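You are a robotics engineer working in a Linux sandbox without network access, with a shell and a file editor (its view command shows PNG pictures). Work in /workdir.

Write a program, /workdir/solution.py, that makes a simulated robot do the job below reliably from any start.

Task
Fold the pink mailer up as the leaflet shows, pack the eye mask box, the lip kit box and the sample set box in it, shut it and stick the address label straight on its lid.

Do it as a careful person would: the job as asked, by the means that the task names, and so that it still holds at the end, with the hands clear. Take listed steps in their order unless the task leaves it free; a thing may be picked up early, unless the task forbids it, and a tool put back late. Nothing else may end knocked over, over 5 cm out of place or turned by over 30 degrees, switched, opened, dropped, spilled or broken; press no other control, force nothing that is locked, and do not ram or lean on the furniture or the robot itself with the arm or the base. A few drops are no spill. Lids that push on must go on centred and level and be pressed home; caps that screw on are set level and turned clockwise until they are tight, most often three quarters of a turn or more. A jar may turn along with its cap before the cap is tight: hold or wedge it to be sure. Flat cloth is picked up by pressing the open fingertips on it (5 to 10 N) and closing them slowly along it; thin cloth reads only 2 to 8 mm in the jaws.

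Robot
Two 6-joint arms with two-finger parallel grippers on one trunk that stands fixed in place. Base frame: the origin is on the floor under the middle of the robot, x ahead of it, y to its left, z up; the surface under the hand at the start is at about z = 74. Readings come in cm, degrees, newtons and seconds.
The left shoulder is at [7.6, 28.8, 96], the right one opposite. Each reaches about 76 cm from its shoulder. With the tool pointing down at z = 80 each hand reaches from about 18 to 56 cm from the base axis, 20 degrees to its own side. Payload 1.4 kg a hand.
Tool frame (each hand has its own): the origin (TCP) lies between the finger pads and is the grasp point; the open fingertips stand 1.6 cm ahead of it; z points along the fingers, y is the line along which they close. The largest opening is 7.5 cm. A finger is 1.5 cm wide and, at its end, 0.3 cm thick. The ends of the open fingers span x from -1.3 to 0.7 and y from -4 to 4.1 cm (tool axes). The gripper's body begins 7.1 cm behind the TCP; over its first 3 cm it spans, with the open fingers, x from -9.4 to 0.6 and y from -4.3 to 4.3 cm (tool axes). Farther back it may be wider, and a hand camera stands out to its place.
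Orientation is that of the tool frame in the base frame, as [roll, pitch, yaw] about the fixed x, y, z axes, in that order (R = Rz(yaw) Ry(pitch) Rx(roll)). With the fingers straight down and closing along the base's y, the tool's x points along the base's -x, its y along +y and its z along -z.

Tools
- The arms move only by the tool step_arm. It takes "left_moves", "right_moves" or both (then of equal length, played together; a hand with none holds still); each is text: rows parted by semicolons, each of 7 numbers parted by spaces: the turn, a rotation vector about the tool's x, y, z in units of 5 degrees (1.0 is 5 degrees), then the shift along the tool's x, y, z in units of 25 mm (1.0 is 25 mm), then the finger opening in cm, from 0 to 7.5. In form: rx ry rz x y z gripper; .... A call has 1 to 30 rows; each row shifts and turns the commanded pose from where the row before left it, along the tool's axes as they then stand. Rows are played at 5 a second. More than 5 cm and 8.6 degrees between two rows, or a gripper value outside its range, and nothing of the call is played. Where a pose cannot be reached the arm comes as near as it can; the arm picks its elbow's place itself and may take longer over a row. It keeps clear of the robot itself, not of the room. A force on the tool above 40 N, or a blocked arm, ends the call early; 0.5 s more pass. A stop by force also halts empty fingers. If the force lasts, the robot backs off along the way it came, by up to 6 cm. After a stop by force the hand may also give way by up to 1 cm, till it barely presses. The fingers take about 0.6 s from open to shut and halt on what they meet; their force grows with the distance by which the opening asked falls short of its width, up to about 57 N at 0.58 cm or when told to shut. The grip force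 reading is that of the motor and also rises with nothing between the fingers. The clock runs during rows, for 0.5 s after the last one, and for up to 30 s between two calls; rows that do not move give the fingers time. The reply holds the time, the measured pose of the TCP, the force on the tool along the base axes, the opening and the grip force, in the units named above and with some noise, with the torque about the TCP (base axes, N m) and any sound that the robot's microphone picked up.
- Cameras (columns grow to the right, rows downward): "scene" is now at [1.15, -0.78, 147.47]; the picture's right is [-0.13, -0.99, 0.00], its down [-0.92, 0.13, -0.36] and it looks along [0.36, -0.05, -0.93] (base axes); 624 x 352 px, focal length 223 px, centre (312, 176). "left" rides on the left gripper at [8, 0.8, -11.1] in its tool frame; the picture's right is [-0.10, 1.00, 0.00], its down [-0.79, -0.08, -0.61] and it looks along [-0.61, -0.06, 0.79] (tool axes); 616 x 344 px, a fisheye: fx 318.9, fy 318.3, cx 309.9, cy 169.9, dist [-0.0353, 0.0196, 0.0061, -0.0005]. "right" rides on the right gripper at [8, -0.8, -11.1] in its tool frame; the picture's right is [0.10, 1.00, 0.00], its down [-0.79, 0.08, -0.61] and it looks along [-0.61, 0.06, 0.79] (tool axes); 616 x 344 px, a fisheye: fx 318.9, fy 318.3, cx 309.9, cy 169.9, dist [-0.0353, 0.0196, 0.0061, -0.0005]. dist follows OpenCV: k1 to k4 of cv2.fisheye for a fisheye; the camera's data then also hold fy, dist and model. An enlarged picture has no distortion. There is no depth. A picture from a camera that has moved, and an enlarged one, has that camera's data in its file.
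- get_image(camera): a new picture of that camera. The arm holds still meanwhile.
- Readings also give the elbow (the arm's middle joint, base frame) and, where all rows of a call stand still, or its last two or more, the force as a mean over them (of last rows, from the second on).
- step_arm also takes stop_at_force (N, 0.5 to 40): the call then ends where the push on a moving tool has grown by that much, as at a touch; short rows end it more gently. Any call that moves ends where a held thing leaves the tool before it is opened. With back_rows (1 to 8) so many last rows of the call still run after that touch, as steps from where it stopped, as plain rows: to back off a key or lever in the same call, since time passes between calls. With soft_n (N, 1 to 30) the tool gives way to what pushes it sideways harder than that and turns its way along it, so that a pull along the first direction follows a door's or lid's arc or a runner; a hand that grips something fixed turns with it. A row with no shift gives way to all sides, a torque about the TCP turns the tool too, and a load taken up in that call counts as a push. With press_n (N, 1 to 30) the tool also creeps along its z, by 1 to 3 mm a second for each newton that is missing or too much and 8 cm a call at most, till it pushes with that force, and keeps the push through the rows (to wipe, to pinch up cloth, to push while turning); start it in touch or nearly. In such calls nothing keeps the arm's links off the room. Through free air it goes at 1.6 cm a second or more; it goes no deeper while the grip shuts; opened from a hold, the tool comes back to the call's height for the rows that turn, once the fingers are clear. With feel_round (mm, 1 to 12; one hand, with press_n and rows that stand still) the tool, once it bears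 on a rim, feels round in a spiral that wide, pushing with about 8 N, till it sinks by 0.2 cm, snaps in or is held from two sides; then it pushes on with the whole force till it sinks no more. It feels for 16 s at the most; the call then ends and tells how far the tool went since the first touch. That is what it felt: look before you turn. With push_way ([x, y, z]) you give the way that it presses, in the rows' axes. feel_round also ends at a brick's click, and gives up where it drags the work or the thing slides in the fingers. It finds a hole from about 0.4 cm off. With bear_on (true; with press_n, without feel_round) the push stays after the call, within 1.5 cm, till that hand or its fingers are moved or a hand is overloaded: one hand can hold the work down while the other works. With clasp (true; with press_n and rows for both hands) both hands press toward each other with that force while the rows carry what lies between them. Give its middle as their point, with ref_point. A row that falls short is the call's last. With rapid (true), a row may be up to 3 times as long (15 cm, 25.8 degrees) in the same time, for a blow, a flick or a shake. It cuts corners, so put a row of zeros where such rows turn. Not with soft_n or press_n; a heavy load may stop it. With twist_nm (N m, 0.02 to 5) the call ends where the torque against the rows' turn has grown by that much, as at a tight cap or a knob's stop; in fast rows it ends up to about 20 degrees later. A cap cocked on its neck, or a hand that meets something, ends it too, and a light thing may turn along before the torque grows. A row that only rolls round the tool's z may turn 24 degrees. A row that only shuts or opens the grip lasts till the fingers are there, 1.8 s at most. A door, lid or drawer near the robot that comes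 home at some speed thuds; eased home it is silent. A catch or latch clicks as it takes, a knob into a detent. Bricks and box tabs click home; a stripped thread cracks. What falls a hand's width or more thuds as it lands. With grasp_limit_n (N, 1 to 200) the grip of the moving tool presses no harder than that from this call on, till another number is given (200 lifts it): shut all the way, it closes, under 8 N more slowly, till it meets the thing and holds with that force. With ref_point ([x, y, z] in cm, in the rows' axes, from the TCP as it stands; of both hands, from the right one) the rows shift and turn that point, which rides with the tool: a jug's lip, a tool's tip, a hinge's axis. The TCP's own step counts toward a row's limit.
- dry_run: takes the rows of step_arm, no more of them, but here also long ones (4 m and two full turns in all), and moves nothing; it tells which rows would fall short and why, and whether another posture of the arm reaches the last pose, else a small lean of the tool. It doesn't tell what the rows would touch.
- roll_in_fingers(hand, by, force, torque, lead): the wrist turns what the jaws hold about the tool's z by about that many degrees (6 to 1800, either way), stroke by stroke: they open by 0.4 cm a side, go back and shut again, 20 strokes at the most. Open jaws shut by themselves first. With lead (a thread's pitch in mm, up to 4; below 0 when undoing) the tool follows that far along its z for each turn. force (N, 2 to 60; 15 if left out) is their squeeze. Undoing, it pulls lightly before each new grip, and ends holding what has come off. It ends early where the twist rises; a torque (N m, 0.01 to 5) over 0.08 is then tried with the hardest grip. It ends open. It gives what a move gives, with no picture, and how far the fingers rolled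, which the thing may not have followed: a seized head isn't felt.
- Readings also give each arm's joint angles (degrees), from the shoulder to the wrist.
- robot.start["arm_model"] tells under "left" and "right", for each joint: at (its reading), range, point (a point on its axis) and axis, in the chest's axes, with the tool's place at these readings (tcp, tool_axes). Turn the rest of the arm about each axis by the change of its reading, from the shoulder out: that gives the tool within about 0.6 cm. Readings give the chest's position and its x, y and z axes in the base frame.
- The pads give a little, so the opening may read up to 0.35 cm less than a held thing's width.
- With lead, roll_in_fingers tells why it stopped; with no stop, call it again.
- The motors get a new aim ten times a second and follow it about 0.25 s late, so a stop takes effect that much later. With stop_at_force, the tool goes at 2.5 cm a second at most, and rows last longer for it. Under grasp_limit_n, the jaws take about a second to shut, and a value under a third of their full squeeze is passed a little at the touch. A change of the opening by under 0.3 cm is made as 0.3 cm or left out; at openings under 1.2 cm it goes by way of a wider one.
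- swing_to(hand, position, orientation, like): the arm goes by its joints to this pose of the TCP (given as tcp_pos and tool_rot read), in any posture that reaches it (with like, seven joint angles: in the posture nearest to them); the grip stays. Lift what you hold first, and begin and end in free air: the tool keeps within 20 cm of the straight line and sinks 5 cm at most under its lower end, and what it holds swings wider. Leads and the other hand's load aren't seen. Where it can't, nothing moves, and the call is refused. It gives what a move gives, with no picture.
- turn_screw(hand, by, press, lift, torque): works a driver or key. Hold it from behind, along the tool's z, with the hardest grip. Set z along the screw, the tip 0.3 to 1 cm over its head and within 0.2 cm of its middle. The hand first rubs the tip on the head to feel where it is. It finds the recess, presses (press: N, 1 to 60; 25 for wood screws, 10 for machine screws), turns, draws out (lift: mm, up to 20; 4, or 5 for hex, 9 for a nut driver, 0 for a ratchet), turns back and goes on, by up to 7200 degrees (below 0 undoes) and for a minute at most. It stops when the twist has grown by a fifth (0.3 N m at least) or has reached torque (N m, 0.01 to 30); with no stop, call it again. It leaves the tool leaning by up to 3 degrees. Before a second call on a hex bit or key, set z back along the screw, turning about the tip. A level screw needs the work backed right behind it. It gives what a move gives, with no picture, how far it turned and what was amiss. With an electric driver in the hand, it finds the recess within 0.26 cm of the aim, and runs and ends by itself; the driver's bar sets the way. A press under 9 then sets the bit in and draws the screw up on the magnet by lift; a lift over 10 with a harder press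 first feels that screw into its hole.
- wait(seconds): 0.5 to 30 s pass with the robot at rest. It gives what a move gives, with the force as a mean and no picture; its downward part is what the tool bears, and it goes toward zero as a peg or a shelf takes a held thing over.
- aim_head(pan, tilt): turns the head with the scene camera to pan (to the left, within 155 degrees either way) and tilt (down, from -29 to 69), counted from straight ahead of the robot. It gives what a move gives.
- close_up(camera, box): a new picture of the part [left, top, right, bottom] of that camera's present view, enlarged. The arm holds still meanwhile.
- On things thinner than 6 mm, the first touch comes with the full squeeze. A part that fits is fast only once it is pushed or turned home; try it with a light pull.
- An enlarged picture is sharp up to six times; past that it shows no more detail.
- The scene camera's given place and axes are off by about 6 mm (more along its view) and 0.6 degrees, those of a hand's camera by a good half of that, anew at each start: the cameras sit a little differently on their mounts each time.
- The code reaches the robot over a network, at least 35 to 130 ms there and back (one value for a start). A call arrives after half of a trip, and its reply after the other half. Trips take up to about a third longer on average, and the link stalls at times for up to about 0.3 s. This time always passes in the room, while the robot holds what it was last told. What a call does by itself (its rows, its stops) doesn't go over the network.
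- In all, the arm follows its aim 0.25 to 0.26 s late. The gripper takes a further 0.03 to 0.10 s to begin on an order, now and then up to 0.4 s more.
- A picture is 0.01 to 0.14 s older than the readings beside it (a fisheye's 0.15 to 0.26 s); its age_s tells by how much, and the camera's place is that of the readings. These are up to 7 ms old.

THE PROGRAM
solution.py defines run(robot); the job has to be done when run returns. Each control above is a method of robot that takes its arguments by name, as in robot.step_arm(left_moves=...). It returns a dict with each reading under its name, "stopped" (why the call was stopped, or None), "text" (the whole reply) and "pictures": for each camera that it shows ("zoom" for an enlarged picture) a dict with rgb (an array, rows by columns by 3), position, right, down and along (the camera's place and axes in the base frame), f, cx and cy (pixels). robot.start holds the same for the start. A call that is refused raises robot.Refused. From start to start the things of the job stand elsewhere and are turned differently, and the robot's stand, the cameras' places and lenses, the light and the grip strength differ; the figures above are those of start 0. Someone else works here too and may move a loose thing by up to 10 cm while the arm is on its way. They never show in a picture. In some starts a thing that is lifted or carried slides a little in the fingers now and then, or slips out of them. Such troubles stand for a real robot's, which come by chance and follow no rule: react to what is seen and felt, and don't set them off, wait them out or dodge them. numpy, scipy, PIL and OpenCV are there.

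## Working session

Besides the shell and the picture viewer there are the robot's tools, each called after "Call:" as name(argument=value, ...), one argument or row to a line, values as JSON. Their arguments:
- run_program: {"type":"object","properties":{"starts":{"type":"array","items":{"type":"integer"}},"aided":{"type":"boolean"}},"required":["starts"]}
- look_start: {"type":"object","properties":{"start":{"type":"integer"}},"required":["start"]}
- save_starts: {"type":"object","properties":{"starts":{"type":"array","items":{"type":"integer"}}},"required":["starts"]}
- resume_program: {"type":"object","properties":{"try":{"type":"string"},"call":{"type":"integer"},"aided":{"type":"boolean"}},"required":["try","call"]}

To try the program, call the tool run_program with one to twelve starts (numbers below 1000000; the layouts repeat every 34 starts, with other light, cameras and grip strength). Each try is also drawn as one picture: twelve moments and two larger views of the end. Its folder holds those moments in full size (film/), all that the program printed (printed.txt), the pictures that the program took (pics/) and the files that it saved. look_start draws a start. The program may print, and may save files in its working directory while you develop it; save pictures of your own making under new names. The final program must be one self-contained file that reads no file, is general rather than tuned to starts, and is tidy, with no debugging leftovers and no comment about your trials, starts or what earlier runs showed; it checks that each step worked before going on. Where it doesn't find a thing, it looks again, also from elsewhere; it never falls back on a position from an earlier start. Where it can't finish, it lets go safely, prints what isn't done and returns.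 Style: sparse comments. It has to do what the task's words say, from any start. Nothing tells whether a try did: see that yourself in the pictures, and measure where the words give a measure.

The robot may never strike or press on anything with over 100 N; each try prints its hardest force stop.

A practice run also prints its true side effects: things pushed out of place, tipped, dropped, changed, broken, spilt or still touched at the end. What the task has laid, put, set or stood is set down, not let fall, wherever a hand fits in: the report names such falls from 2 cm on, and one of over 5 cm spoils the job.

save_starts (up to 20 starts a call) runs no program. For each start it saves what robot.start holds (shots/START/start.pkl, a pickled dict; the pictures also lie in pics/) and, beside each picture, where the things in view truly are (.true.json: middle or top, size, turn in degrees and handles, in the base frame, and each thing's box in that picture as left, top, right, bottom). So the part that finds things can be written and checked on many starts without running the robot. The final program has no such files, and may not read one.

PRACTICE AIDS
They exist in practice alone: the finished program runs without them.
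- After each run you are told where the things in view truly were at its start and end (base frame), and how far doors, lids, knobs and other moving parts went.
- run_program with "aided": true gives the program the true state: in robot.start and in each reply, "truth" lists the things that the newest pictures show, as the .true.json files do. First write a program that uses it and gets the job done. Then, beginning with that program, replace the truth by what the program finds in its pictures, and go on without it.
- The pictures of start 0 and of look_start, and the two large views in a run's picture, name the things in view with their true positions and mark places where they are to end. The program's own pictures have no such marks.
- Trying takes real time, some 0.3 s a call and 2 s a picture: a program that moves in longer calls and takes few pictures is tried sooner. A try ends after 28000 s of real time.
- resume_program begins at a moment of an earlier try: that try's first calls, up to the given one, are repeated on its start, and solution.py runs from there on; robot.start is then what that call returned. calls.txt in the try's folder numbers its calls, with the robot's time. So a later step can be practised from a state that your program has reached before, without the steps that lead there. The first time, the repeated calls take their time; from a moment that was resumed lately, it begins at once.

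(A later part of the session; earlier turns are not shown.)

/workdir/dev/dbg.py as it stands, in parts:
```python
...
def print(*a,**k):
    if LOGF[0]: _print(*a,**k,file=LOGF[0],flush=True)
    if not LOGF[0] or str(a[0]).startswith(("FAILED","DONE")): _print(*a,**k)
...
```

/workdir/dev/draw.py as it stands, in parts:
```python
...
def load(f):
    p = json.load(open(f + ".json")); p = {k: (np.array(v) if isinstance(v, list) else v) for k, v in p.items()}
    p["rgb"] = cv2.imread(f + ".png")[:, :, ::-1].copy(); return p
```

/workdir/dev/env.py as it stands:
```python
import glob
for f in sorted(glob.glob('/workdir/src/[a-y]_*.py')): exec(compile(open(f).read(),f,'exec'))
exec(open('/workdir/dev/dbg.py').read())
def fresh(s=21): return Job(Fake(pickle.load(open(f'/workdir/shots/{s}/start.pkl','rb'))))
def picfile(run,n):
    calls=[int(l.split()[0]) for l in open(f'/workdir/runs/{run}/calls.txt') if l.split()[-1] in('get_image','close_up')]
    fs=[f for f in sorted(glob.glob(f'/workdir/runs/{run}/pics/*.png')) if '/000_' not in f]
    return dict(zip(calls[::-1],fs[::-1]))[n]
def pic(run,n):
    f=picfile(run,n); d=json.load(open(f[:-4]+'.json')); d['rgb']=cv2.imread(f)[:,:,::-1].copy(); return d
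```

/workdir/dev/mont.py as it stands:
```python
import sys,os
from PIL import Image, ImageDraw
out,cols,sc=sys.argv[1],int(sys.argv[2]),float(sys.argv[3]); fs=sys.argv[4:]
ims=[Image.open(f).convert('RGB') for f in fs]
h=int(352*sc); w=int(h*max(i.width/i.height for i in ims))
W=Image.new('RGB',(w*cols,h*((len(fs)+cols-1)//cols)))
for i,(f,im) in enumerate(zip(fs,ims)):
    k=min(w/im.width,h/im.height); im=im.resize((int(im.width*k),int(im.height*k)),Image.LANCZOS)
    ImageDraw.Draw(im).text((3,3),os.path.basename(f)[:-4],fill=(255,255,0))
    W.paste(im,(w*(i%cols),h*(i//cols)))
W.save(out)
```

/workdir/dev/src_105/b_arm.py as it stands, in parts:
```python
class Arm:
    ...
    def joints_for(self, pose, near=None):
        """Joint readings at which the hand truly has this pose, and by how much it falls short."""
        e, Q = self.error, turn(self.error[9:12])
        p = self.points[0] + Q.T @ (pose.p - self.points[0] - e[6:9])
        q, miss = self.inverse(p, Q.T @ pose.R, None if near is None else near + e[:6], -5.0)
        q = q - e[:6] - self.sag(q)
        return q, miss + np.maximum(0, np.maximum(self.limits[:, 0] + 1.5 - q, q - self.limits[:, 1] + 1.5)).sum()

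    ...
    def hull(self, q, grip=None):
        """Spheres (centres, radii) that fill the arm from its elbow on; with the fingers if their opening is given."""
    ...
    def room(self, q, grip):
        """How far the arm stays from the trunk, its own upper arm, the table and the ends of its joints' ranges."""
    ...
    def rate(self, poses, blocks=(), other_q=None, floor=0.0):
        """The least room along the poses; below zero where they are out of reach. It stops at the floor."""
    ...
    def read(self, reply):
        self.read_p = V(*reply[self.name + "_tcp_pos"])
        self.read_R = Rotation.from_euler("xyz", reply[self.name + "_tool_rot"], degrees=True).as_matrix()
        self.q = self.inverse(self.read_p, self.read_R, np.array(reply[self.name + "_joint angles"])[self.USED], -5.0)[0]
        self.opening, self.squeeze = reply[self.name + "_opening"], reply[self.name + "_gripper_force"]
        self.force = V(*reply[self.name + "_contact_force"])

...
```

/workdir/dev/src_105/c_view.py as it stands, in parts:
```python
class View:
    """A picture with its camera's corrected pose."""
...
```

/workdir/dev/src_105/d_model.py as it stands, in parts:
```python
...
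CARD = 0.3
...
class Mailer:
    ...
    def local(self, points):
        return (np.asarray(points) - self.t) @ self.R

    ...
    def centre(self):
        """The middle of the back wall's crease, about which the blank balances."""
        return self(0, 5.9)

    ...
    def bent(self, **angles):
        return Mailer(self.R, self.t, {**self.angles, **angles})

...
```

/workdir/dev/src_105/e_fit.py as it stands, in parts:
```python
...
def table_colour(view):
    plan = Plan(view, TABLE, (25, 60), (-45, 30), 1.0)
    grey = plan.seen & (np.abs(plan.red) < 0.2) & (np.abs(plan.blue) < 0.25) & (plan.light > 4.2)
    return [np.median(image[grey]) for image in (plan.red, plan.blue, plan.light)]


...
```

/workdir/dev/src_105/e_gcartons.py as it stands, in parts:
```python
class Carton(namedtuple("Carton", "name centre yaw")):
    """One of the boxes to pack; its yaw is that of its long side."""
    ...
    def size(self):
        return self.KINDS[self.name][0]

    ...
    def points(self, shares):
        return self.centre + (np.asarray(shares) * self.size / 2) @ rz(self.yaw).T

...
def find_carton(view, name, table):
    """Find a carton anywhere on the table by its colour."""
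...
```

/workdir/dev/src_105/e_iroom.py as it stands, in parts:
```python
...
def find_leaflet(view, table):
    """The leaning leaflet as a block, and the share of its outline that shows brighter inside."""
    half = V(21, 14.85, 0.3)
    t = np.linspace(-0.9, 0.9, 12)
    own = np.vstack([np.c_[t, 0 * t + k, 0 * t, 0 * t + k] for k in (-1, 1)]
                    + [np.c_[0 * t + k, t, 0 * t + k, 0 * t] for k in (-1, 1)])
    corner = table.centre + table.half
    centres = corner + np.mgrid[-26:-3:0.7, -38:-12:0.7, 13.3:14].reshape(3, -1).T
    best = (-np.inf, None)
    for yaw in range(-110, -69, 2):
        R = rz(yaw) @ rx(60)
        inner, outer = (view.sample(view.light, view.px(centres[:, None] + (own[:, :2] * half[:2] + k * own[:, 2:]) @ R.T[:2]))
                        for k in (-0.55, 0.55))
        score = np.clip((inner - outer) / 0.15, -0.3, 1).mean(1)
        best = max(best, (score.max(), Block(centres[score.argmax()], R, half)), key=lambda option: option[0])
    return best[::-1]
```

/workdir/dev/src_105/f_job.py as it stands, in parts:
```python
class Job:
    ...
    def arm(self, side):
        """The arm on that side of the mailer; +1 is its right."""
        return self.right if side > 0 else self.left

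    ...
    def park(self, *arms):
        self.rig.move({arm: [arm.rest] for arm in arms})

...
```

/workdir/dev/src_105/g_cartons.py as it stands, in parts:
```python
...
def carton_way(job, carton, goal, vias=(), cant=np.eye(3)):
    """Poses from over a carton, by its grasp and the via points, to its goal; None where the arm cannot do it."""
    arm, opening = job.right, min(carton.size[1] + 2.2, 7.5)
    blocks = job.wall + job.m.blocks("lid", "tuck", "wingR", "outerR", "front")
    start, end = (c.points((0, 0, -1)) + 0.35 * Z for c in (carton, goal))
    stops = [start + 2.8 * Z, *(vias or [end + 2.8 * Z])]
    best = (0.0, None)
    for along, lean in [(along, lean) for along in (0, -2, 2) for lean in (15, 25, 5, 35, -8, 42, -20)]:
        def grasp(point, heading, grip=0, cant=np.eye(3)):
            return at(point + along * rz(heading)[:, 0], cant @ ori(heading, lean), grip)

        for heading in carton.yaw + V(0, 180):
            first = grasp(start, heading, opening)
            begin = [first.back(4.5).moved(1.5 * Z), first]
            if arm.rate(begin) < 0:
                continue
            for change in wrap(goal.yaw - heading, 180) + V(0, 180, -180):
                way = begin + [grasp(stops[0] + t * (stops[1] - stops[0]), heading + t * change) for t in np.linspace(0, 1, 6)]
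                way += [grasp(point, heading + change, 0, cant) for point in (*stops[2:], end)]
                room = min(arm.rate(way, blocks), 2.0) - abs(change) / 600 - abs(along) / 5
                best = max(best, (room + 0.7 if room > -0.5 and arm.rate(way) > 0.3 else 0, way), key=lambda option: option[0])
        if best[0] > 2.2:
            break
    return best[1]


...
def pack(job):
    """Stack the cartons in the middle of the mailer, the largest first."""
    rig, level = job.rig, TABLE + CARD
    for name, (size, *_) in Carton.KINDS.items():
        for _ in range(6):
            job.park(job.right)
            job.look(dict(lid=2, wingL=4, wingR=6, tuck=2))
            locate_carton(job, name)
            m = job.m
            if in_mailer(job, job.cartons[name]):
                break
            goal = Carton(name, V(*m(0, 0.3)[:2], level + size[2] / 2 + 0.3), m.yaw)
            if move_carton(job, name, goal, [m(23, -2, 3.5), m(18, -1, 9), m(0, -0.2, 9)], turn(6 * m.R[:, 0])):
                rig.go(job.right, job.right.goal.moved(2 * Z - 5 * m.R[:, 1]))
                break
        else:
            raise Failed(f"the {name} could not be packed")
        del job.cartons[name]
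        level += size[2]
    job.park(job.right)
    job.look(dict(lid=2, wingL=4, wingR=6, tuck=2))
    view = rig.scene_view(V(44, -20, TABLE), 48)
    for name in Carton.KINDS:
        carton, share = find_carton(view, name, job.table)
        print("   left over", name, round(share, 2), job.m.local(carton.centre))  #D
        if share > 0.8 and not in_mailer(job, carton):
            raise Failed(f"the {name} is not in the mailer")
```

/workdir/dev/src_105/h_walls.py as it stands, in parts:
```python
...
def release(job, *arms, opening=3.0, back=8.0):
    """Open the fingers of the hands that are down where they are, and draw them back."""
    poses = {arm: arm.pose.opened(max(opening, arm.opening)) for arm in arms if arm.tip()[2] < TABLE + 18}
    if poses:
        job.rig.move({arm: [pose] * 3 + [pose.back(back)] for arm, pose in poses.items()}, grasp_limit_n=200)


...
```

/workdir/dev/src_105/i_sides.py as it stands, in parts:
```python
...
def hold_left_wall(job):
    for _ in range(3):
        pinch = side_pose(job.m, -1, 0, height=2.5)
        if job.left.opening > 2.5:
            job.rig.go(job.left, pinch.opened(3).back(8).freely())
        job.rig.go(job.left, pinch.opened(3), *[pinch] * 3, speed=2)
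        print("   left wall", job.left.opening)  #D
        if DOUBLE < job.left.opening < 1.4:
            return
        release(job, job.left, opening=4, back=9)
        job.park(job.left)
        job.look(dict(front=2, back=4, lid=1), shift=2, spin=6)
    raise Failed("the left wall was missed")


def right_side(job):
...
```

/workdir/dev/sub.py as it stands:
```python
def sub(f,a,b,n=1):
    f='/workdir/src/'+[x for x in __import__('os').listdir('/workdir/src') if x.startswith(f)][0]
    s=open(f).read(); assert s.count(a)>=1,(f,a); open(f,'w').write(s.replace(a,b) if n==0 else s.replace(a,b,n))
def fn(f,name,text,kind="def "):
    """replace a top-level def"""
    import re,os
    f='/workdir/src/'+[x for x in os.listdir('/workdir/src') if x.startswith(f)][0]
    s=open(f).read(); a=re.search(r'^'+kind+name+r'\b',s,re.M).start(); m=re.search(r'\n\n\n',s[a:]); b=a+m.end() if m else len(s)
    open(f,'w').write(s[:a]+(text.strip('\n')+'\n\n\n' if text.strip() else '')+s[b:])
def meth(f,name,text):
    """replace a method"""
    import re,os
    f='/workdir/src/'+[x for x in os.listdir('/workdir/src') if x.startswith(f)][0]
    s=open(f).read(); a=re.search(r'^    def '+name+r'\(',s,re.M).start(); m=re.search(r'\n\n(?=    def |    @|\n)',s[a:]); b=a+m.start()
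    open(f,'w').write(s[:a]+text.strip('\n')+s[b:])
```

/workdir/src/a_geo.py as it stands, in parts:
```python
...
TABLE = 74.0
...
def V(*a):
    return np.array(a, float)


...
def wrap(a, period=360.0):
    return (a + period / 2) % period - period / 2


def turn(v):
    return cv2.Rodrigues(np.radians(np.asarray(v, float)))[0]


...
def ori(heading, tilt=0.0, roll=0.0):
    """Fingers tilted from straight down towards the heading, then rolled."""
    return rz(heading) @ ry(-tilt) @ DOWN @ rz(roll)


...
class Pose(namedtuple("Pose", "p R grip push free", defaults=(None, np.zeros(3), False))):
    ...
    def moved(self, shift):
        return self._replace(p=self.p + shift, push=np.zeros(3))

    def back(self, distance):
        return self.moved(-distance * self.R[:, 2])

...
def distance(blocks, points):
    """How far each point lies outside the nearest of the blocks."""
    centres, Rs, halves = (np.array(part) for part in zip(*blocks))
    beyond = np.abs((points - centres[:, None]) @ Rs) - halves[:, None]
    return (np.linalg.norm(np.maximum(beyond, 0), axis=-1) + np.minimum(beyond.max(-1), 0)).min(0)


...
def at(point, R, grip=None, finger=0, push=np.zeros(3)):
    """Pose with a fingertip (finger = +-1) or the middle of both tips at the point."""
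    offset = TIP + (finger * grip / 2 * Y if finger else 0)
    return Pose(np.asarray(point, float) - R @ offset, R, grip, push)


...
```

```bash
cd /workdir && cat > /tmp/t1.py <<'P'
import sys; sys.path.insert(0,'dev')
from env import *
for r in ('107_start106','095_start23','105_start21'):
    job,n=load(f'runs/{r}/right_side.pkl',None); m=job.m; arm=job.right; level=TABLE+CARD
    for name,(size,*_) in Carton.KINDS.items():
        carton=job.cartons[name]
        goal = Carton(name, V(*m(0, 0.3)[:2], level + size[2] / 2 + 0.3), m.yaw); level+=size[2]
        vias=[m(23, -2, 3.5), m(18, -1, 9), m(0, -0.2, 9)]; cant=turn(6 * m.R[:, 0])
        opening=min(carton.size[1] + 2.2, 7.5)
        blocks = job.wall + job.m.blocks("lid", "tuck", "wingR", "outerR", "front")
        start, end = (c.points((0, 0, -1)) + 0.35 * Z for c in (carton, goal))
        stops = [start + 2.8 * Z, *(vias or [end + 2.8 * Z])]; out=[]
        for lean in (5,15,25,35,42):
            def grasp(point, heading, grip=0, cant=np.eye(3)):
                return at(point, cant @ ori(heading, lean), grip)
            heading=wrap(carton.yaw,180); first = grasp(start, heading, opening); begin = [first.back(4.5).moved(1.5 * Z), first]
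            change=wrap(m.yaw+180-heading)
            way = begin + [grasp(stops[0] + t * (stops[1] - stops[0]), heading + t * change) for t in np.linspace(0, 1, 6)]
            way += [grasp(point, heading + change, 0, cant) for point in (*stops[2:], end)]
            rs=[arm.rate([p],blocks) for p in way]; k=int(np.argmin(rs)); out.append(f"{lean}:{rs[k]:.1f}@{k}")
            if lean==15: q=arm.joints_for(way[k])[0]
        w=carton_way(job,carton,goal,vias,cant)
        print(r,name[:3],carton.centre[:2],round(carton.yaw),out,q.round(),'chosen',round(np.degrees(np.arccos(-w[1].R[2,2]))))
P
python /tmp/t1.py
```

```text
107_start106 eye [ 40.  -44.6] 0 ['5:0.5@10', '15:0.6@10', '25:0.6@10', '35:0.6@10', '42:0.6@10'] [ 45.  48.  86.  29.  80. -40.] chosen 42
107_start106 lip [ 52.  -44.1] 0 ['5:0.5@10', '15:0.6@10', '25:0.6@10', '35:0.6@10', '42:0.6@10'] [ 45.  46.  85.  31.  80. -40.] chosen 42
107_start106 sam [ 50.  -51.8] 0 ['5:0.6@10', '15:0.6@10', '25:0.7@10', '35:0.6@10', '42:0.6@10'] [ 45.  44.  84.  34.  80. -40.] chosen 25
095_start23 eye [ 47.  -38.6] 0 ['5:-0.4@10', '15:-0.4@10', '25:-0.3@10', '35:-0.3@10', '42:-0.3@10'] [ 45.  50.  84.  32.  80. -47.] chosen 42
095_start23 lip [ 35.83 -44.37] 23 ['5:-0.4@10', '15:-0.4@10', '25:-0.4@10', '35:-0.4@10', '42:-0.3@10'] [ 45.  48.  83.  35.  80. -47.] chosen 42
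095_start23 sam [ 47.  -47.3] 0 ['5:-0.4@10', '15:-0.4@10', '25:-0.4@10', '35:-0.4@10', '42:-0.4@10'] [ 45.  46.  82.  37.  80. -47.] chosen 42
105_start21 eye [ 34.5 -42.6] 0 ['5:1.1@10', '15:1.1@10', '25:1.0@10', '35:-0.7@0', '42:-2.0@0'] [ 47.  49.  85.  30.  84. -39.] chosen 8
105_start21 lip [ 46.5 -42.1] 0 ['5:1.1@10', '15:1.1@10', '25:1.0@10', '35:0.9@10', '42:0.9@10'] [ 47.  47.  84.  33.  84. -39.] chosen 8
105_start21 sam [ 44.5 -49.8] 0 ['5:1.2@10', '15:1.2@10', '25:1.1@10', '35:1.0@10', '42:0.9@10'] [ 47.  45.  83.  35.  84. -39.] chosen 8
```

```bash
cd /workdir && cat >> /tmp/t1.py <<'P'
    p=w[-1]; q=arm.joints_for(p)[0]; print('  chosen end',m.local(p.p),p.R[:,2]@m.R,p.R[:,0]@m.R,q.round(),[round(arm.rate([x],blocks),1) for x in w])
    for p in (w[-1],way[-1]):
      q=arm.joints_for(p)[0]; c,rad=arm.hull(q); print('   room',round(arm.room(q,0),2),[(round((distance([b],c)-rad).min(),1),int((distance([b],c)-rad).argmin())) for b in blocks])
    print(m.angles, arm.limits.T)
P
python /tmp/t1.py | grep -v "'5:" | cut -c1-420
```

```text
  chosen end [0.68 0.15 5.69] [-0.42  0.09 -0.9 ] [ 0.91  0.04 -0.42] [ 42.  39.  96.  21.  72. -42.] [np.float64(12.0), np.float64(6.4), np.float64(9.3), np.float64(9.3), np.float64(9.4), np.float64(9.5), np.float64(9.6), np.float64(7.5), np.float64(6.5), np.float64(3.0), np.float64(0.7)]
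   room 10.82 [(np.float64(30.7), 8), (np.float64(2.3), 15), (np.float64(0.7), 8), (np.float64(4.6), 15), (np.float64(5.7), 23), (np.float64(4.9), 20)]
   room 6.78 [(np.float64(30.8), 8), (np.float64(2.2), 15), (np.float64(0.6), 8), (np.float64(2.7), 15), (np.float64(4.4), 23), (np.float64(4.7), 17)]
{'front': np.float64(88.61836623055108), 'back': np.float64(88.59122981652247), 'lid': np.float64(-0.15647825367226334), 'tuck': np.float64(0.31712028654020796), 'outerR': 90, 'topR': 85, 'innerR': 95, 'earFR': np.float64(92.0), 'earBR': np.float64(90.0), 'wingR': np.float64(-8.312068838677), 'outerL': 90, 'topL': 85, 'innerL': 95, 'earFL': np.float64(88.0), 'earBL': np.float64(100.02919845644996), 'wingL': np.float6
 [ 173.  118.  175.   88.  178.  118.]]
  chosen end [3.08 0.18 5.43] [-0.67  0.08 -0.74] [ 0.74  0.07 -0.67] [ 34.  34. 113.   2.  57. -51.] [np.float64(7.6), np.float64(2.7), np.float64(5.5), np.float64(5.5), np.float64(5.5), np.float64(5.5), np.float64(5.5), np.float64(5.6), np.float64(9.2), np.float64(1.8), np.float64(0.2)]
   room 6.58 [(np.float64(29.5), 8), (np.float64(2.0), 8), (np.float64(0.2), 8), (np.float64(2.0), 15), (np.float64(4.2), 17), (np.float64(4.5), 20)]
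   room 6.61 [(np.float64(29.5), 8), (np.float64(1.8), 8), (np.float64(-0.4), 8), (np.float64(2.3), 8), (np.float64(4.4), 23), (np.float64(4.5), 20)]
{'front': np.float64(91.98085912050428), 'back': np.float64(89.19083317624663), 'lid': np.float64(-0.1997197686758404), 'tuck': np.float64(0.6499764194088284), 'outerR': 90, 'topR': 85, 'innerR': 95, 'earFR': np.float64(90.0), 'earBR': np.float64(82.14834387666774), 'wingR': np.float64(-4.729483893164538), 'outerL': 90, 'topL': 85, 'innerL': 95, 'earFL': np.float64(100.0), 'earBL': np.float64(94.0), 'wingL': np.float
 [ 173.  118.  175.   88.  178.  118.]]
  chosen end [-0.22  0.13  5.82] [ 0.14  0.1  -0.98] [ 0.99 -0.01  0.14] [ 52.  69.  39.  73.  99. -33.] [np.float64(3.3), np.float64(4.8), np.float64(5.9), np.float64(7.6), np.float64(7.7), np.float64(7.8), np.float64(4.5), np.float64(2.0), np.float64(2.5), np.float64(2.0), np.float64(1.7)]
   room 4.97 [(np.float64(39.4), 8), (np.float64(2.3), 12), (np.float64(1.7), 8), (np.float64(5.8), 23), (np.float64(10.7), 23), (np.float64(4.0), 20)]
   room 7.16 [(np.float64(39.5), 8), (np.float64(2.1), 15), (np.float64(0.9), 8), (np.float64(2.6), 15), (np.float64(4.4), 23), (np.float64(4.5), 20)]
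{'front': np.float64(92.20096460555867), 'back': np.float64(89.3934756015981), 'lid': np.float64(-1.1621773939713032), 'tuck': np.float64(-0.20564125715193937), 'outerR': 90, 'topR': 85, 'innerR': 95, 'earFR': np.float64(90.0), 'earBR': np.float64(86.0), 'wingR': np.float64(-4.569208282629468), 'outerL': 90, 'topL': 85, 'innerL': 95, 'earFL': np.float64(91.0), 'earBL': np.float64(97.0437853216173), 'wingL': np.float6
 [ 173.  118.  175.   88.  178.  118.]]
```

```bash
cd /workdir && cat dev/q.py; python - <<'P'
import cv2,numpy as np
d='runs/106_start106/pics/'
ims=[cv2.imread(d+f) for f in ('272_zoom.png','287_zoom.png')]+[cv2.imread('runs/107_start106/'+f) for f in ('fit242.jpg','fit260.jpg')]
ims=[cv2.resize(i,(780,440)) for i in ims]
cv2.imwrite('m1.png',np.vstack([np.hstack(ims[:2]),np.hstack(ims[2:])]))
P
```

```text
# usage: q.py cols scale run:call run:fNNN ...  -> m1.png
import sys,os
sys.argv, a = sys.argv[:1], sys.argv[1:]
exec(open('/workdir/dev/env.py').read())
fs=[]; run=None
for t in a[2:]:
    if ':' in t: run,t=t.split(':'); run=run.replace('_','_start') if 'start' not in run else run
    fs.append(f"runs/{run}/fit{int(t[1:]):03d}.jpg" if t[0]=='f' else picfile(run,int(t)))
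os.system(f"cd /workdir; python dev/mont.py m1.png {a[0]} {a[1]} "+" ".join(fs))
```

View /workdir/m1.png

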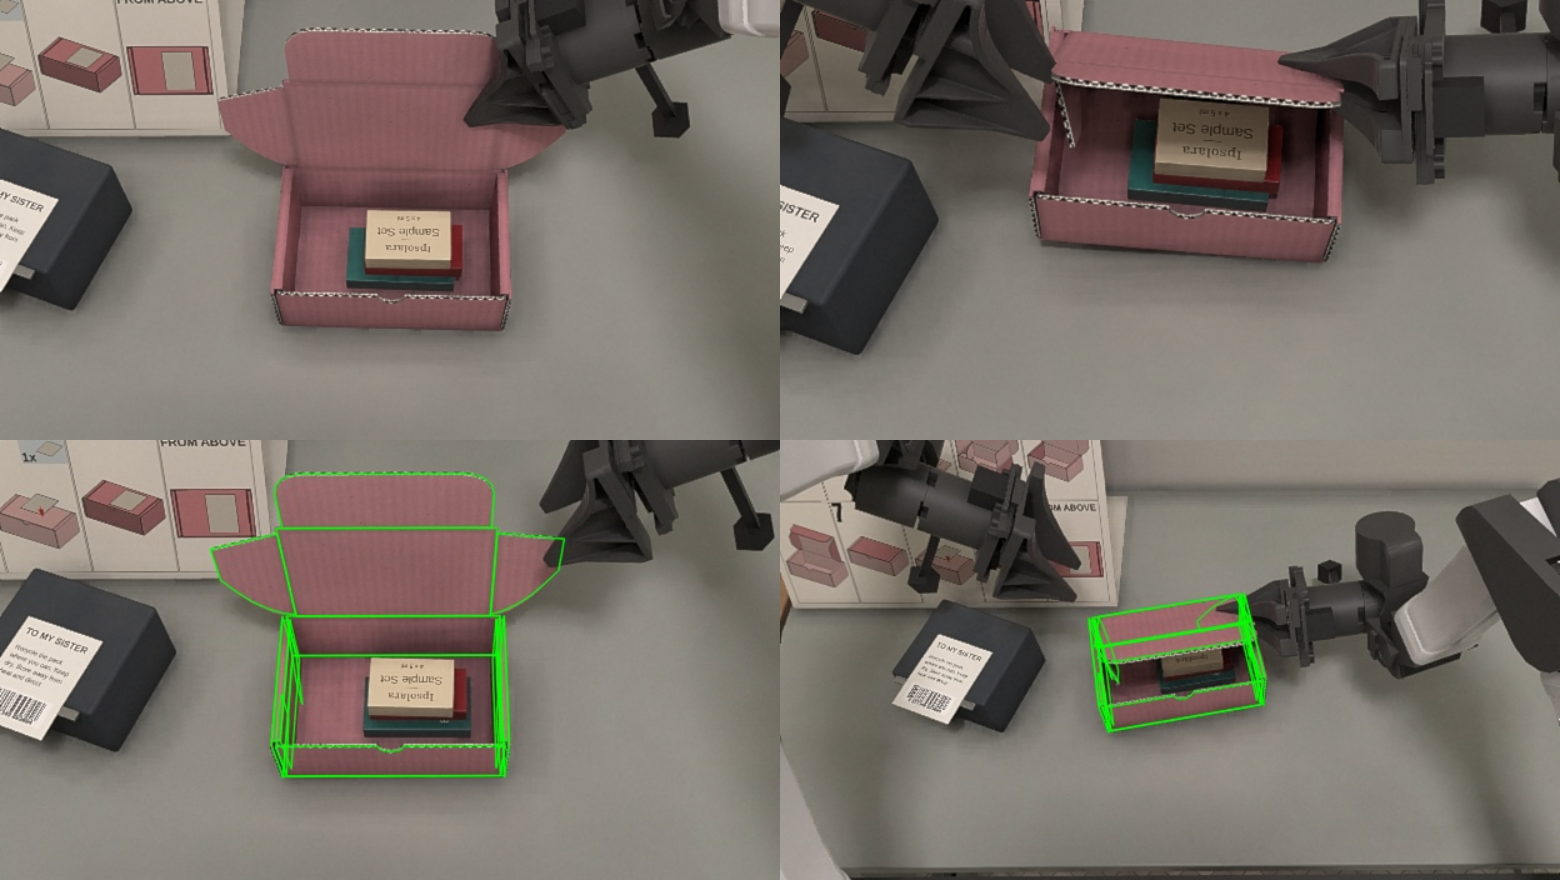

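```bash
cd /workdir && cat src/h_walls.py
```

```text
def ear_pose(m, angle, lean, grip=0, radius=2.4, height=2.9, slope=None, finger=0):
    """Fingers pointing at the back right ear's crease along the slope, their tips where it would be at that angle."""
    R, (c, s) = m.bent(earBR=angle if slope is None else slope).frame("earBR"), cs(lean)
    point = m.bent(earBR=angle).on("earBR", 8.98 + radius, 5.9 + height)
    return at(point, tool(R @ V(-c, -s, 0), R[:, 2]), grip, finger)


def scoop_pose(m, lean, angle, radius, slope=82):
    return ear_pose(m, angle, lean, 4, radius, slope=slope, finger=-1)


def handle_pose(m, angle, wall, grip=0):
    return ear_pose(m.bent(back=wall), angle, 34, grip, height=3.6)


def side_tool(m, side, tilt, lean):
    """Fingers closing across a side wall, pointing inward by the tilt and towards the lid by the lean."""
    (c, s), (cl, sl) = cs(tilt), cs(lean)
    return tool(m.R @ V(-side * s * cl, sl, -c * cl), m.R @ V(-c, 0, side * s))


def front_pose(m, angle, grip, off=0.0):
    """The left hand's pinch of the front wall from above."""
    m = m.bent(front=angle)
    R, (c, s) = m.frame("front"), cs(32)
    return at(m.on("front", -4.5, -9.7, CARD / 2 + off), tool(R @ V(s, c, 0), R[:, 2]), grip)


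def choose_places(job):
    """Shift the working places so that the blank and the left hand stay clear of the feeder, leaflet and wall."""
    blocks, blank = job.fixtures(), job.m

    def blank_room(shift):
        job.shift = shift
        rims = np.vstack([job.place(36, 1, -113).rim(), job.place(39, 1, -96).bent(back=60).rim()])
        return min(distance(blocks, rims).min(), 2.5) + shift @ (0.5, 0.15)

    def hand_room(y):
        m = Mailer.lying(39, y, -88, blank.angles).bent(back=88)
        return 0.1 * y + sum(min(*[job.left.clearance(job.left.joints_for(pose)[0], blocks, 0) for pose in way], 2.0)
                             for way in (flap_approach(m, -1), back_ear_way(m, -1)[:6]))

    job.shift = max((V(x, y) for x in (0, -1, -2) for y in range(0, -9, -1)), key=blank_room)
    job.left_y = max(range(-4, -17, -2), key=hand_room)
    print("   places", job.shift, job.left_y)  #D


def drag_places(m, goal):
    return [m.towards(goal, share) for share in np.linspace(0, 1, 2 + int(apart(m, goal) / 3))]


def plan_scoop(job, goal):
    """The right hand's lean and the left hand's hold for taking the blank to the goal by its ear, or None."""
    m, things, arm = job.m, job.things(), job.right
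    places = drag_places(m, goal)
    room = [distance(things, place.rim()).min() for place in places]
    if min(room) < min(1.0, room[0], room[-1]) - 0.3 or not on_table(job, m(16, 8.8), 1):
        return None
    for lean in (0, -8, 8, -15):
        poses = [scoop_pose(m, lean, *p) for p in ((0, 7), (56, 5.4), (3, 7, 48), (42, 2.4, 45))]
        way = [poses[0].moved(6 * Z), *poses, *[ear_pose(place, 45, lean) for place in places]]
        if arm.rate(way, things, floor=1.0) < 1.0:
            continue
        joints = [arm.joints_for(pose)[0] for pose in poses]
        if max(q[2] for q in joints[:2]) > STIFF_ELBOW:
            continue
        for point in (m(u, v, CARD) for u, v in ((-4, 5), (-7, 5), (-4, 8.8), (-11, 3))):
            for tilt, swing in ((12, 8), (12, -30), (20, 0), (3, 0)):
                hold = at(point, ori(bearing(point - job.left.points[0]) + swing, tilt), 7)
                if all(job.left.rate([hold, hold.moved(8 * Z)], things, q, 1.5) > 1.5 for q in joints):
                    return lean, hold
    return None


def shove_blank(job):
    m, goal = job.m, job.place(36, -2, -100)
    edges = ((19, 5.5, Y), (19, -5.5, -Y), (22.4, 3, X), (22.4, -3, X), (7.7, 26, X), (13.5, 19.3, X), (3.5, 29.3, Y),
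             (4, -12.1, -Y), (10, -11.9, -Y), (14.4, -8.5, X), (14.4, 8.5, X))
    contacts = [(m(k * u, v), m.R @ (normal * (k, 1, 1))) for u, v, normal in edges for k in (-1, 1)]
    place = shove(job, m, goal, contacts, m.rim(), 14.5, job.things())
    if not place:
        raise Failed("the blank cannot be brought within reach")
    job.m = m.placed(place.centre, place.R)
    job.look(shift=2, spin=8, half=42)


def scoop(job, lean, hold):
    """Lift the back right ear off the table and pinch it, while the left hand holds the blank; False if that missed."""
    rig, arm, left, planned = job.rig, job.right, job.left, job.m
    over = scoop_pose(planned, lean, 0, 7)
    rig.go(left, hold.moved(8 * Z).freely(), hold.moved(3 * Z))
    rig.go(arm, over.moved(6 * Z).freely(), over.moved(3 * Z), over.moved(3 * Z))
    if job.look(dict(earBR=2 + planned["earBR"] / 2), arm) > 2.5:
        return False
    m, hold = job.m, hold.carried(planned, job.m)
    inward = -m.R[:, 0]

    def tip(*place):
        return scoop_pose(m, lean, *place)

    rig.move({left: [hold.moved(Z), hold, hold.pushing(-16 * Z)], arm: [tip(0, 7).moved(1.3 * Z)]}, speed=0.7)
    if m["earBR"] < 14:
        down, edge = tip(-0.5, 6.44), tip(-0.5, 5.44)
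        rig.go(arm, down, down.pushing(-4 * Z), edge.pushing(-3 * Z), edge.pushing(6 * inward - 2.5 * Z), speed=0.7)
        rig.go(arm, *[tip(a, 5.44).pushing(6 * (cs(a / 2)[0] * inward - cs(a / 2)[1] * Z)) for a in range(4, 57, 4)])
        peek(job, arm, "lifted")  #D
        rig.go(arm, tip(45, 6.2), tip(25, 8, 65), speed=2)
    rig.go(arm, tip(3, 7, 48), speed=2)
    rig.go(arm, tip(4, 4.5, 48), tip(15, 3.2, 48), tip(42, 2.4, 45), speed=1)
    rig.go(arm, *[ear_pose(m, 45, lean, grip, finger=-1) for grip in (3, 2, 1)], *[ear_pose(m, 45, lean)] * 3)
    rig.go(left, hold.moved(Z), hold.moved(8 * Z), left.rest)
    job.m = m.bent(earBR=42)
    print("   scooped", lean, arm.opening)  #D
    return PINCHED < arm.opening < 1


def release(job, *arms, opening=3.0, back=8.0):
    """Open the fingers of the hands that are down where they are, and draw them back."""
    poses = {arm: arm.pose.opened(max(opening, arm.opening)) for arm in arms if arm.tip()[2] < TABLE + 18}
    if poses:
        job.rig.move({arm: [pose] * 3 + [pose.back(back)] for arm, pose in poses.items()}, grasp_limit_n=200)


def fetch_blank(job):
    """Bring the flat blank to the working place; ends with its back right ear in the right hand."""
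    rig, arm, goal = job.rig, job.right, job.place(36, 1, -113).bent(earBR=42)
    job.park(job.left, arm)
    job.look(half=42)
    for _ in range(8):
        for _ in range(12):
            plan = plan_scoop(job, goal)
            if plan:
                break
            shove_blank(job)
        if plan and scoop(job, *plan):
            lean = plan[0]
            rig.go(arm, *[ear_pose(m.bent(back=6), 45, lean) for m in drag_places(job.m, goal)], ear_pose(goal, 42, lean), speed=2)
            job.m = goal
            if arm.opening > PINCHED and job.look() < 3:
                m = job.m
                rig.go(arm, *[ear_pose(m, 42, lean, 1.5)] * 2, handle_pose(m, 42, 0, 1.5), *[handle_pose(m, 42, 0)] * 4)
                if arm.opening > PINCHED:
                    return
        release(job, arm, back=4)
        job.park(job.left, arm)
        job.m = job.m.bent(earBR=min(job.m["earBR"], 12))
        job.look(dict(earBR=8), half=42)
    raise Failed("the blank could not be picked up")


def take_stock(job):
    """Let go of the mailer and see how its walls and ears have sprung back."""
    release(job, job.left, job.right, opening=4)
    job.park(job.left, job.right)
    job.m = Mailer.lying(*job.m.t[:2], job.m.yaw, job.m.angles).bent(front=42, back=42)
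    job.look(dict(front=12, back=12), shift=2, spin=8, half=42)
    job.look(dict(front=3, back=4, lid=2, earBR=10, earFR=8, earBL=8, earFL=8), half=42)


def regain_ear(job):
    """Take the back right ear again where it stands."""
    rig, arm, m, wall = job.rig, job.right, job.m, job.m["back"]
    if wall < 16:
        return fetch_blank(job)
    wide = handle_pose(m, max(m["earBR"], 42 - wall / 3), wall, 5.5)
    rig.go(arm, wide.back(7).freely(), wide, speed=2)
    rig.go(arm, wide.opened(2), *[wide.opened(0)] * 4)
    print("   ear again", arm.opening)  #D


def crease_back_wall(job):
    """Fold the back wall well over by its ear and keep it there, so that it will stand by itself."""
    rig, arm = job.rig, job.right

    def sweep(wall):
        m = first.towards(last, np.clip((wall - 20) / 70, 0, 1))
        return handle_pose(m, np.interp(wall, (0, 60, 90, 115), (42, 22, 10, 0)), wall)

    for _ in range(4):
        first, last = job.m, job.place(38, 0, -80)
        if arm.opening > PINCHED:
            rig.go(arm, *[sweep(wall) for wall in (*range(10, 141, 10), 145) if wall > first["back"]])
            see(job, "over")  #D
            rig.call("wait", seconds=25)
            rig.go(arm, *map(sweep, range(140, 79, -10)))
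            job.m = last.bent(back=80, earBR=14)
        print("   creased", arm.opening)  #D
        if arm.opening > PINCHED:
            return
        take_stock(job)
        regain_ear(job)
    raise Failed("the back wall could not be creased")


def catch_front_wall(job):
    """Lean the back wall back till the floor tips up, take the front wall and set the floor down again."""
    rig, left, right = job.rig, job.left, job.right
    first, last = job.m, job.place(39, 1, -102)
    leaning = [handle_pose(first.towards(last, t), 14 + 10 * t, 80 - 40 * t) for t in np.linspace(0, 1, 6)]
    rig.go(right, *leaning, speed=2, spin=4)
    if right.opening < PINCHED:
        return False
    job.m = last.placed(last.centre, turn(-26 * last.R[:, 0]) @ last.R).bent(back=66, earBR=24)
    job.look(dict(back=6, lid=3, front=2 + last["front"] / 4, wingR=8), lift=1.2)
    tipped = job.m
    wide = front_pose(tipped, 30, 7, -1.5)
    rig.go(left, wide.back(6).moved(6 * Z).freely(), wide.back(6), wide, speed=2)
    rig.go(left, *[front_pose(tipped, 30, *p) for p in ((5, -1), (3, -0.5), (1, 0), (0, 0), (0, 0), (0, 0))])
    print("   front", left.opening)  #D
    if left.opening < PINCHED:
        release(job, left, opening=7)
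        job.park(left)
        rig.go(right, *leaning[::-1], speed=2, spin=4)
        job.m = first
        return False
    flat, shares = job.place(39, 1, -96), np.linspace(0, 1, 8)
    rig.move({left: [front_pose(tipped.towards(flat, t), 30 + 62 * t, 0) for t in shares],
              right: [handle_pose(last.towards(flat, t), 24, 40 + 50 * t, 1.5) for t in shares]}, together=True)
    job.m = flat.bent(back=75, earBR=15)
    release(job, right, back=6)
    job.park(right)
    see(job, "lowered")  #D
    return left.opening > PINCHED


def regain_front_wall(job):
    """Pinch a front wall that has sprung back half way, and bring it upright to the working place."""
    rig, left, m, angle = job.rig, job.left, job.m, job.m["front"]
    rig.go(left, front_pose(m, angle, 5).back(7).freely(), front_pose(m, angle, 5), speed=2)
    rig.go(left, front_pose(m, angle, 2), *[front_pose(m, angle, 0)] * 4)
    print("   front regained", left.opening)  #D
    if left.opening < PINCHED:
        return False
    job.m = job.place(42, 0, -99)
    rig.go(left, *[front_pose(m.towards(job.m, t), angle + (92 - angle) * t, 0) for t in np.linspace(0, 1, 8)], speed=1.5)
    return left.opening > PINCHED


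def raise_front_wall(job):
    """Ends with the left hand holding the front wall upright and the floor down on the table."""
    rig, left = job.rig, job.left
    for _ in range(5):
        if regain_front_wall(job) if job.m["front"] > 32 else catch_front_wall(job):
            rig.go(left, left.goal.pushing(-6 * Z), speed=1)
            rig.go(left, left.pose.opened(0), *[left.pose.opened(1.5)] * 3)
            job.m = job.m.bent(front=68)
            job.look(dict(front=8, back=8, lid=1, earBR=10, wingR=8))
            m = job.m = job.m.bent(front=90)
            rig.go(left, front_pose(m, 85, 1.5), *[front_pose(m, 91, 0)] * 4, front_pose(m, 91, 0).pushing(-3 * Z))
            print("   front again", left.opening)  #D
            if left.opening > PINCHED:
                return
        take_stock(job)
        if job.m["front"] <= 32:
            regain_ear(job)
            crease_back_wall(job)
    raise Failed("the front wall could not be raised")


def back_ear_way(m, side):
    """Poses in which a fingertip pushes a back ear right round; low down where the wall is loose, or it would open."""
    name, loose, outward = "earB" + "LR"[side > 0], m["back"] < 82, side * m.R[:, 0]
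    m = m.bent(back=63) if loose else m
    way = [at(m.bent(**{name: a}).on(name, side * 12.4, 7.5 if loose else 8.3, -0.35),
              side_tool(m, side, 45, np.interp(a, (0, 130), (18 * (side < 0), 42))), 0) for a in (-20, *range(0, 166 if loose else 196, 15))]
    return [way[0].moved(5 * outward + 5 * Z).freely(), way[0].moved(3 * outward), *way]


def front_ear_way(m, side):
    def tip(angle):
        c, s = cs(angle)
        height, tilt, lean = (3.8, 20, np.interp(angle, (0, 120), (10, 0))) if side > 0 else (4.6, 35, 16)
        return at(m(side * (9 + 3.6 * c + 0.4 * s), -5.9 + 3.6 * s - 0.6 * c, height), side_tool(m, side, tilt, lean), 0)

    return [tip(-30).moved(8 * Z).freely(), tip(-30).moved(3 * Z), *map(tip, range(-30, 181, 15))]


def push_ear(job, side, way, seconds):
    rig, arm = job.rig, job.arm(side)
    rig.go(arm, *way[:3])
    rig.go(arm, *way[3:], speed=2)
    see(job, "ear", (4 * side, 0, 3), 20)  #D
    rig.call("wait", seconds=float(seconds))
    rig.go(arm, *way[:6:-1], way[7].moved(5 * side * job.m.R[:, 0] + 7 * Z))


def fold_ears(job, side, enough, holds=(1, 1)):
    """Push the back and the front ear of a side round; the longer (s) they are held, the less they spring back."""
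    back, front = "earB" + "LR"[side > 0], "earF" + "LR"[side > 0]
    for seconds in (holds, np.maximum(holds, 12), (20, 20)):
        if min(job.m[back], job.m[front]) >= enough:
            return
        if job.m[back] < enough:
            loose = job.m["back"] < 82
            push_ear(job, side, back_ear_way(job.m, side), seconds[0] + 9 * loose)
            job.m = job.m.bent(back=61 if loose else job.m["back"], **{back: 82})
        if job.m[front] < enough:
            push_ear(job, side, front_ear_way(job.m, side), seconds[1])
            job.m = job.m.bent(**{front: 88})
        job.park(job.arm(side))
        job.look({"front": 2, "back": 5, "lid": 1, "wingR": 5, back: 12, front: 12}, half=28)
    if min(job.m[back], job.m[front]) < enough - 10:
        raise Failed("an ear does not stay folded")


def pull_back_wall(job):
    """Pinch the back right ear from above and pull its wall upright; it falls back less far than before."""
    rig, arm, m = job.rig, job.right, job.m

    def ear(wall, grip, angle=90):
        return at(m.bent(back=wall, earBR=angle).on("earBR", 12.18, 9.1), side_tool(m, 1, 0, 35 + 0.4 * (wall - 90)), grip)

    wide = ear(m["back"], 5, m["earBR"])
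    rig.go(arm, wide.back(8).freely(), wide)
    rig.go(arm, ear(m["back"], 2), *[ear(m["back"], 0)] * 4, grasp_limit_n=200)
    print("   back ear", arm.opening)  #D
    if arm.opening > PINCHED:
        rig.go(arm, *[ear(wall, 0) for wall in (*np.linspace(m["back"], 94, 5), 94)])
        see(job, "pulled", (4, 0, 3), 20)  #D
        rig.go(arm, *[ear(84, 0)] * 2)
        job.m = m.bent(back=76)
    release(job, arm, back=7)
    job.look(dict(front=2, back=5, earBR=8, earFR=6))


def clamp_ears(job):
    """Pinch both right ears lightly, drag the back one down till its wall is upright and grip; False if it is not."""
    rig, arm, m = job.rig, job.right, job.m

    def both(wall, grip):
        """Only the last centimetre of the fingers grips, so their tips have to be in the gap between the ears."""
        point = m.bent(back=wall, earBR=90).on("earBR", 14.42 + job.overlap, 7.2)
        return at(point, side_tool(m, 1, 0, 22 + 0.4 * (wall - 77)), grip)

    wall = m["back"]
    wide = both(wall, 6).moved(2.5 * max(cs(m["earBR"])[0], 0) * m.R[:, 0])
    rig.go(arm, wide.back(9).freely(), wide)
    rig.settle(arm, both(wall, 1.5))
    start = arm.goal
    # The first touch on thin card is often harder than asked for.
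    for opening in (1.5, 1.9, 1.3, 1.7, 2.1, 1.4, 1.8, 2.2, 1.6, 2.0):
        rig.go(arm, *[start.opened(opening)] * 3, grasp_limit_n=4)
        rig.go(arm, *[start.opened(0)] * 7, grasp_limit_n=1)
        print("   both ears", arm.opening, arm.squeeze)  #D
        if arm.squeeze < 9:
            break
    for _ in range(9):
        short = 87 - job.m["back"]
        if abs(short) < 2.5 or wall > 106 or not PINCHED < arm.opening < DOUBLE:
            break
        wall += np.sign(short) * np.clip(0.7 * abs(short) + 4 * (wall == m["back"]), 3, 10)
        rig.go(arm, *[both(wall, 0).moved(start.p - both(m["back"], 0).p)] * 2, speed=0.5)
        job.look(dict(back=5, lid=0.5), shift=0.3, spin=1)
    print("   dragged", arm.opening, arm.squeeze, wall)  #D
    rig.go(arm, *[arm.goal] * 5, grasp_limit_n=200)
    print("   clamped", arm.opening, m.local(arm.tip()))  #D
    return PINCHED < arm.opening < DOUBLE and 83 < job.m["back"] < 91


def clamp_walls(job):
    """With the left hand on the front wall, get both walls upright in one pinch of the right hand."""
    for _ in range(7):
        fold_ears(job, 1, 66)
        if job.m["back"] < 72:
            pull_back_wall(job)
        if job.m["back"] < 69:
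            continue
        if clamp_ears(job):
            release(job, job.left, opening=2)
            job.park(job.left)
            job.m = job.m.bent(earBR=88, earFR=88)
            if walls_upright(job):
                return
            regain_walls(job)
        else:
            release(job, job.right, back=9)
            job.overlap += -0.25 if job.overlap > 0.1 else 0.7
            job.m = job.m.bent(back=min(job.m["back"], 75))
            job.look(dict(front=2, back=6, earBR=8, earFR=6))
    raise Failed("the back wall could not be set upright")


def walls_upright(job):
    """Whether the right hand still has both ears; a wall that it has lost springs far back."""
    job.m = job.m.bent(front=89)
    job.look(dict(front=13, back=4, lid=1), spin=5)
    return job.right.opening > PINCHED and job.m["front"] > 80 and job.m["back"] > 81


def regain_walls(job):
    """Begin again at the front wall; the next pinch of the ears goes farther onto the one that was lost."""
    job.overlap = np.clip(job.overlap + 0.2 * (job.m["front"] <= 80) - 0.25 * (job.m["back"] <= 81), -0.05, 0.9)
    take_stock(job)
    raise_front_wall(job)
```

```bash
cd /workdir && cat > /tmp/ed.py <<'P'
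exec(open('/workdir/dev/sub.py').read())
sub('j_l','''    release(job, job.left, opening=4, back=9)
    job.m = job.m.bent(wingL=103)''','''    release(job, job.left, opening=4, back=9)
    job.m = job.m.bent(wingL=103)
    job.park(job.left)''')
sub('g_c','''                room = min(arm.rate(way, blocks), 2.0) - abs(change) / 600 - abs(along) / 5
                best = max(best, (room + 0.7 if room > -0.5 and arm.rate(way) > 0.3 else 0, way), key=lambda option: option[0])
        if best[0] > 2.2:''','''                room = min(arm.rate(way, blocks, floor=-0.5), 2.0)
                if room > -0.5 and arm.rate(way) > 0.3:
                    score = room - abs(change) / 600 - abs(along) / 5 - abs(lean - 12) / 50
                    best = max(best, (score, way), key=lambda option: option[0])
        if best[0] > 1.3:''')
sub('g_c','best = (0.0, None)','best = (-np.inf, None)')
sub('g_c','''    """Stack the cartons in the middle of the mailer, the largest first."""
    rig, level = job.rig, TABLE + CARD
    for name, (size, *_) in Carton.KINDS.items():''','''    """Stack the cartons in the mailer, each left of the last, so that the lid's right wing can swing down past them."""
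    rig, level = job.rig, TABLE + CARD
    for (name, (size, *_)), u in zip(Carton.KINDS.items(), (-0.3, -0.9, -1.6)):''')
sub('g_c','V(*m(0, 0.3)[:2], level','V(*m(u, 0.3)[:2], level')
sub('g_c','m(0, -0.2, 9)], turn(6 * m.R[:, 0]))','m(u, -0.2, 9)], turn(8 * m.R[:, 0]))')
P
python /tmp/ed.py; cat > /tmp/t1.py <<'P'
import sys; sys.path.insert(0,'dev')
from env import *
for r in ('107_start106','095_start23','105_start21','105_start30','105_start63','095_start39'):
    job,n=load(f'runs/{r}/right_side.pkl',None); m=job.m; arm=job.right; level=TABLE+CARD
    for (name,(size,*_)),u in zip(Carton.KINDS.items(),(-.3,-.9,-1.6)):
        carton=job.cartons[name]
        goal = Carton(name, V(*m(u, 0.3)[:2], level + size[2] / 2 + 0.3), m.yaw); level+=size[2]
        vias=[m(23, -2, 3.5), m(18, -1, 9), m(u, -0.2, 9)]; cant=turn(8 * m.R[:, 0])
        blocks = job.wall + job.m.blocks("lid", "tuck", "wingR", "outerR", "front")
        t=time.time(); w=carton_way(job,carton,goal,vias,cant)
        print(r,name[:3],carton.centre[:2],round(carton.yaw),round(m['back']),'lean',round(np.degrees(np.arccos(-w[1].R[2,2]))),np.array([arm.rate([x],blocks) for x in w])[[0,1,8,9,10]],round(time.time()-t,1))
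P
python /tmp/t1.py
```

```text
107_start106 eye [ 40.  -44.6] 0 89 lean 15 [10.35  6.16  6.14  3.39  1.26] 2.6
107_start106 lip [ 52.  -44.1] 0 89 lean 15 [12.15  6.31  6.14  3.39  1.3 ] 2.6
107_start106 sam [ 50.  -51.8] 0 89 lean 15 [12.14  6.29  6.14  3.39  1.38] 2.7
095_start23 eye [ 47.  -38.6] 0 89 lean 15 [11.78  5.89  5.77  2.84  0.34] 2.6
095_start23 lip [ 35.83 -44.37] 23 89 lean 8 [10.39  4.39  2.02  1.28  0.71] 3.5
095_start23 sam [ 47.  -47.3] 0 89 lean 15 [11.8   5.91  5.77  2.87  0.34] 2.8
105_start21 eye [ 34.5 -42.6] 0 89 lean 15 [6.16 4.85 5.86 3.36 1.77] 0.2
105_start21 lip [ 46.5 -42.1] 0 89 lean 15 [12.17  6.3   5.86  3.36  1.85] 0.2
105_start21 sam [ 44.5 -49.8] 0 89 lean 15 [12.14  6.27  5.86  3.36  1.97] 0.2
105_start30 eye [ 46.  -36.6] 0 89 lean 15 [12.32  6.45  5.82  3.21  2.15] 0.2
105_start30 lip [ 61.86 -37.77] 35 89 lean 25 [12.44  6.9   6.51  3.14  2.11] 0.2
105_start30 sam [ 35.  -36.3] 0 89 lean 15 [6.52 5.36 5.82 3.21 2.35] 0.1
105_start63 eye [ 44.  -32.6] 0 89 lean 15 [11.69  5.8   5.79  3.27  1.38] 1.7
105_start63 lip [ 32.  -32.1] 0 89 lean 15 [3.68 1.49 5.79 3.27 1.42] 1.2
105_start63 sam [ 55.  -32.3] 0 89 lean 15 [9.3  5.97 5.79 3.27 1.46] 1.6
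095_start39 eye [ 30.  -44.6] 0 89 lean 8 [10.6   4.6   2.68  2.92  1.62] 1.5
095_start39 lip [ 52.  -44.1] 0 89 lean 15 [10.86  6.29  5.91  3.24  1.39] 2.1
095_start39 sam [ 41.  -44.3] 0 89 lean 15 [11.55  6.14  5.91  3.24  1.45] 1.7
```

```bash
cd /workdir && grep -l "left over sample set box 0.7[5-9]" runs/*/log.txt; grep -B3 "SAVED pack" runs/095_start20/log.txt runs/107_start108/log.txt | cut -c1-120; grep -h "find sample" runs/09[05]_*/log.txt runs/10[57]_*/log.txt | awk '{print $5}' | sort | uniq -c | tr '\n' ';'
```

```text
runs/095_start20/log.txt
runs/107_start108/log.txt
runs/095_start20/log.txt-   left over eye mask box 0.0 [-7.54  2.38  0.79]
runs/095_start20/log.txt-   left over lip kit box 0.2 [-7.78  2.34  0.84]
runs/095_start20/log.txt-   left over sample set box 0.77 [54.05 19.73  0.76]
runs/095_start20/log.txt:SAVED pack call 209 t None
--
runs/107_start108/log.txt-   left over eye mask box 0.0 [5.74 2.27 0.77]
runs/107_start108/log.txt-   left over lip kit box 0.35 [5.51 2.22 0.82]
runs/107_start108/log.txt-   left over sample set box 0.75 [61.34 14.21  0.76]
runs/107_start108/log.txt:SAVED pack call 226 t None
      1 0.88;      1 0.91;      1 0.93;      4 0.94;      3 0.95;      1 0.96;      1 0.97;      4 0.98;      9 0.99;     48 1.0;
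```

```bash
cd /workdir && cat > /tmp/t2.py <<'P'
import sys; sys.path.insert(0,'dev')
from env import *
ims=[]
for r in ('095_start20','107_start108'):
    job,n=load(f'runs/{r}/pack.pkl',None)
    v=View(pic(r,n),job.rig); c,s=find_carton(v,'sample set box',job.table)
    im=np.ascontiguousarray(v.pic['rgb'][:,:,::-1]).copy()
    cv2.polylines(im,[np.round(v.px(c.points([(1,1,1),(1,-1,1),(-1,-1,1),(-1,1,1)]))).astype(np.int32)],True,(0,255,0),1)
    size, colour, tolerance, darkest = Carton.KINDS['sample set box']; red, blue, light = table_colour(v)
    off = np.hypot((v.red - red - colour[0]) / tolerance[0], (v.blue - blue - colour[1]) / tolerance[1]); like=np.clip(3*(1-off),-1,1); like[v.light-light<darkest]=-1
    P=job.m(0,0.3,5.3); px=v.px(P).astype(int); print(c,s,job.table.centre,job.table.half,[np.median(a[px[1]-8:px[1]+8,px[0]-14:px[0]+14])-b for a,b in ((v.red,red),(v.blue,blue),(v.light,light))])
    px=v.px(c.centre).astype(int); print([np.median(a[px[1]-5:px[1]+5,px[0]-5:px[0]+5])-b for a,b in ((v.red,red),(v.blue,blue),(v.light,light))])
    ims.append(np.hstack([im,cv2.cvtColor(np.uint8(127+127*like),cv2.COLOR_GRAY2BGR)]))
cv2.imwrite('m1.png',np.vstack(ims))
P
python /tmp/t2.py
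```

```text
Traceback (most recent call last):
  File "/tmp/t2.py", line 6, in <module>
    v=View(pic(r,n),job.rig); c,s=find_carton(v,'sample set box',job.table)
           ~~~^^^^^
  File "/workdir/dev/env.py", line 10, in pic
    f=picfile(run,n); d=json.load(open(f[:-4]+'.json')); d['rgb']=cv2.imread(f)[:,:,::-1].copy(); return d
  File "/workdir/dev/env.py", line 8, in picfile
    return dict(zip(calls[::-1],fs[::-1]))[n]
           ~~~~~~~~~~~~~~~~~~~~~~~~~~~~~~~^^^
KeyError: 209
```

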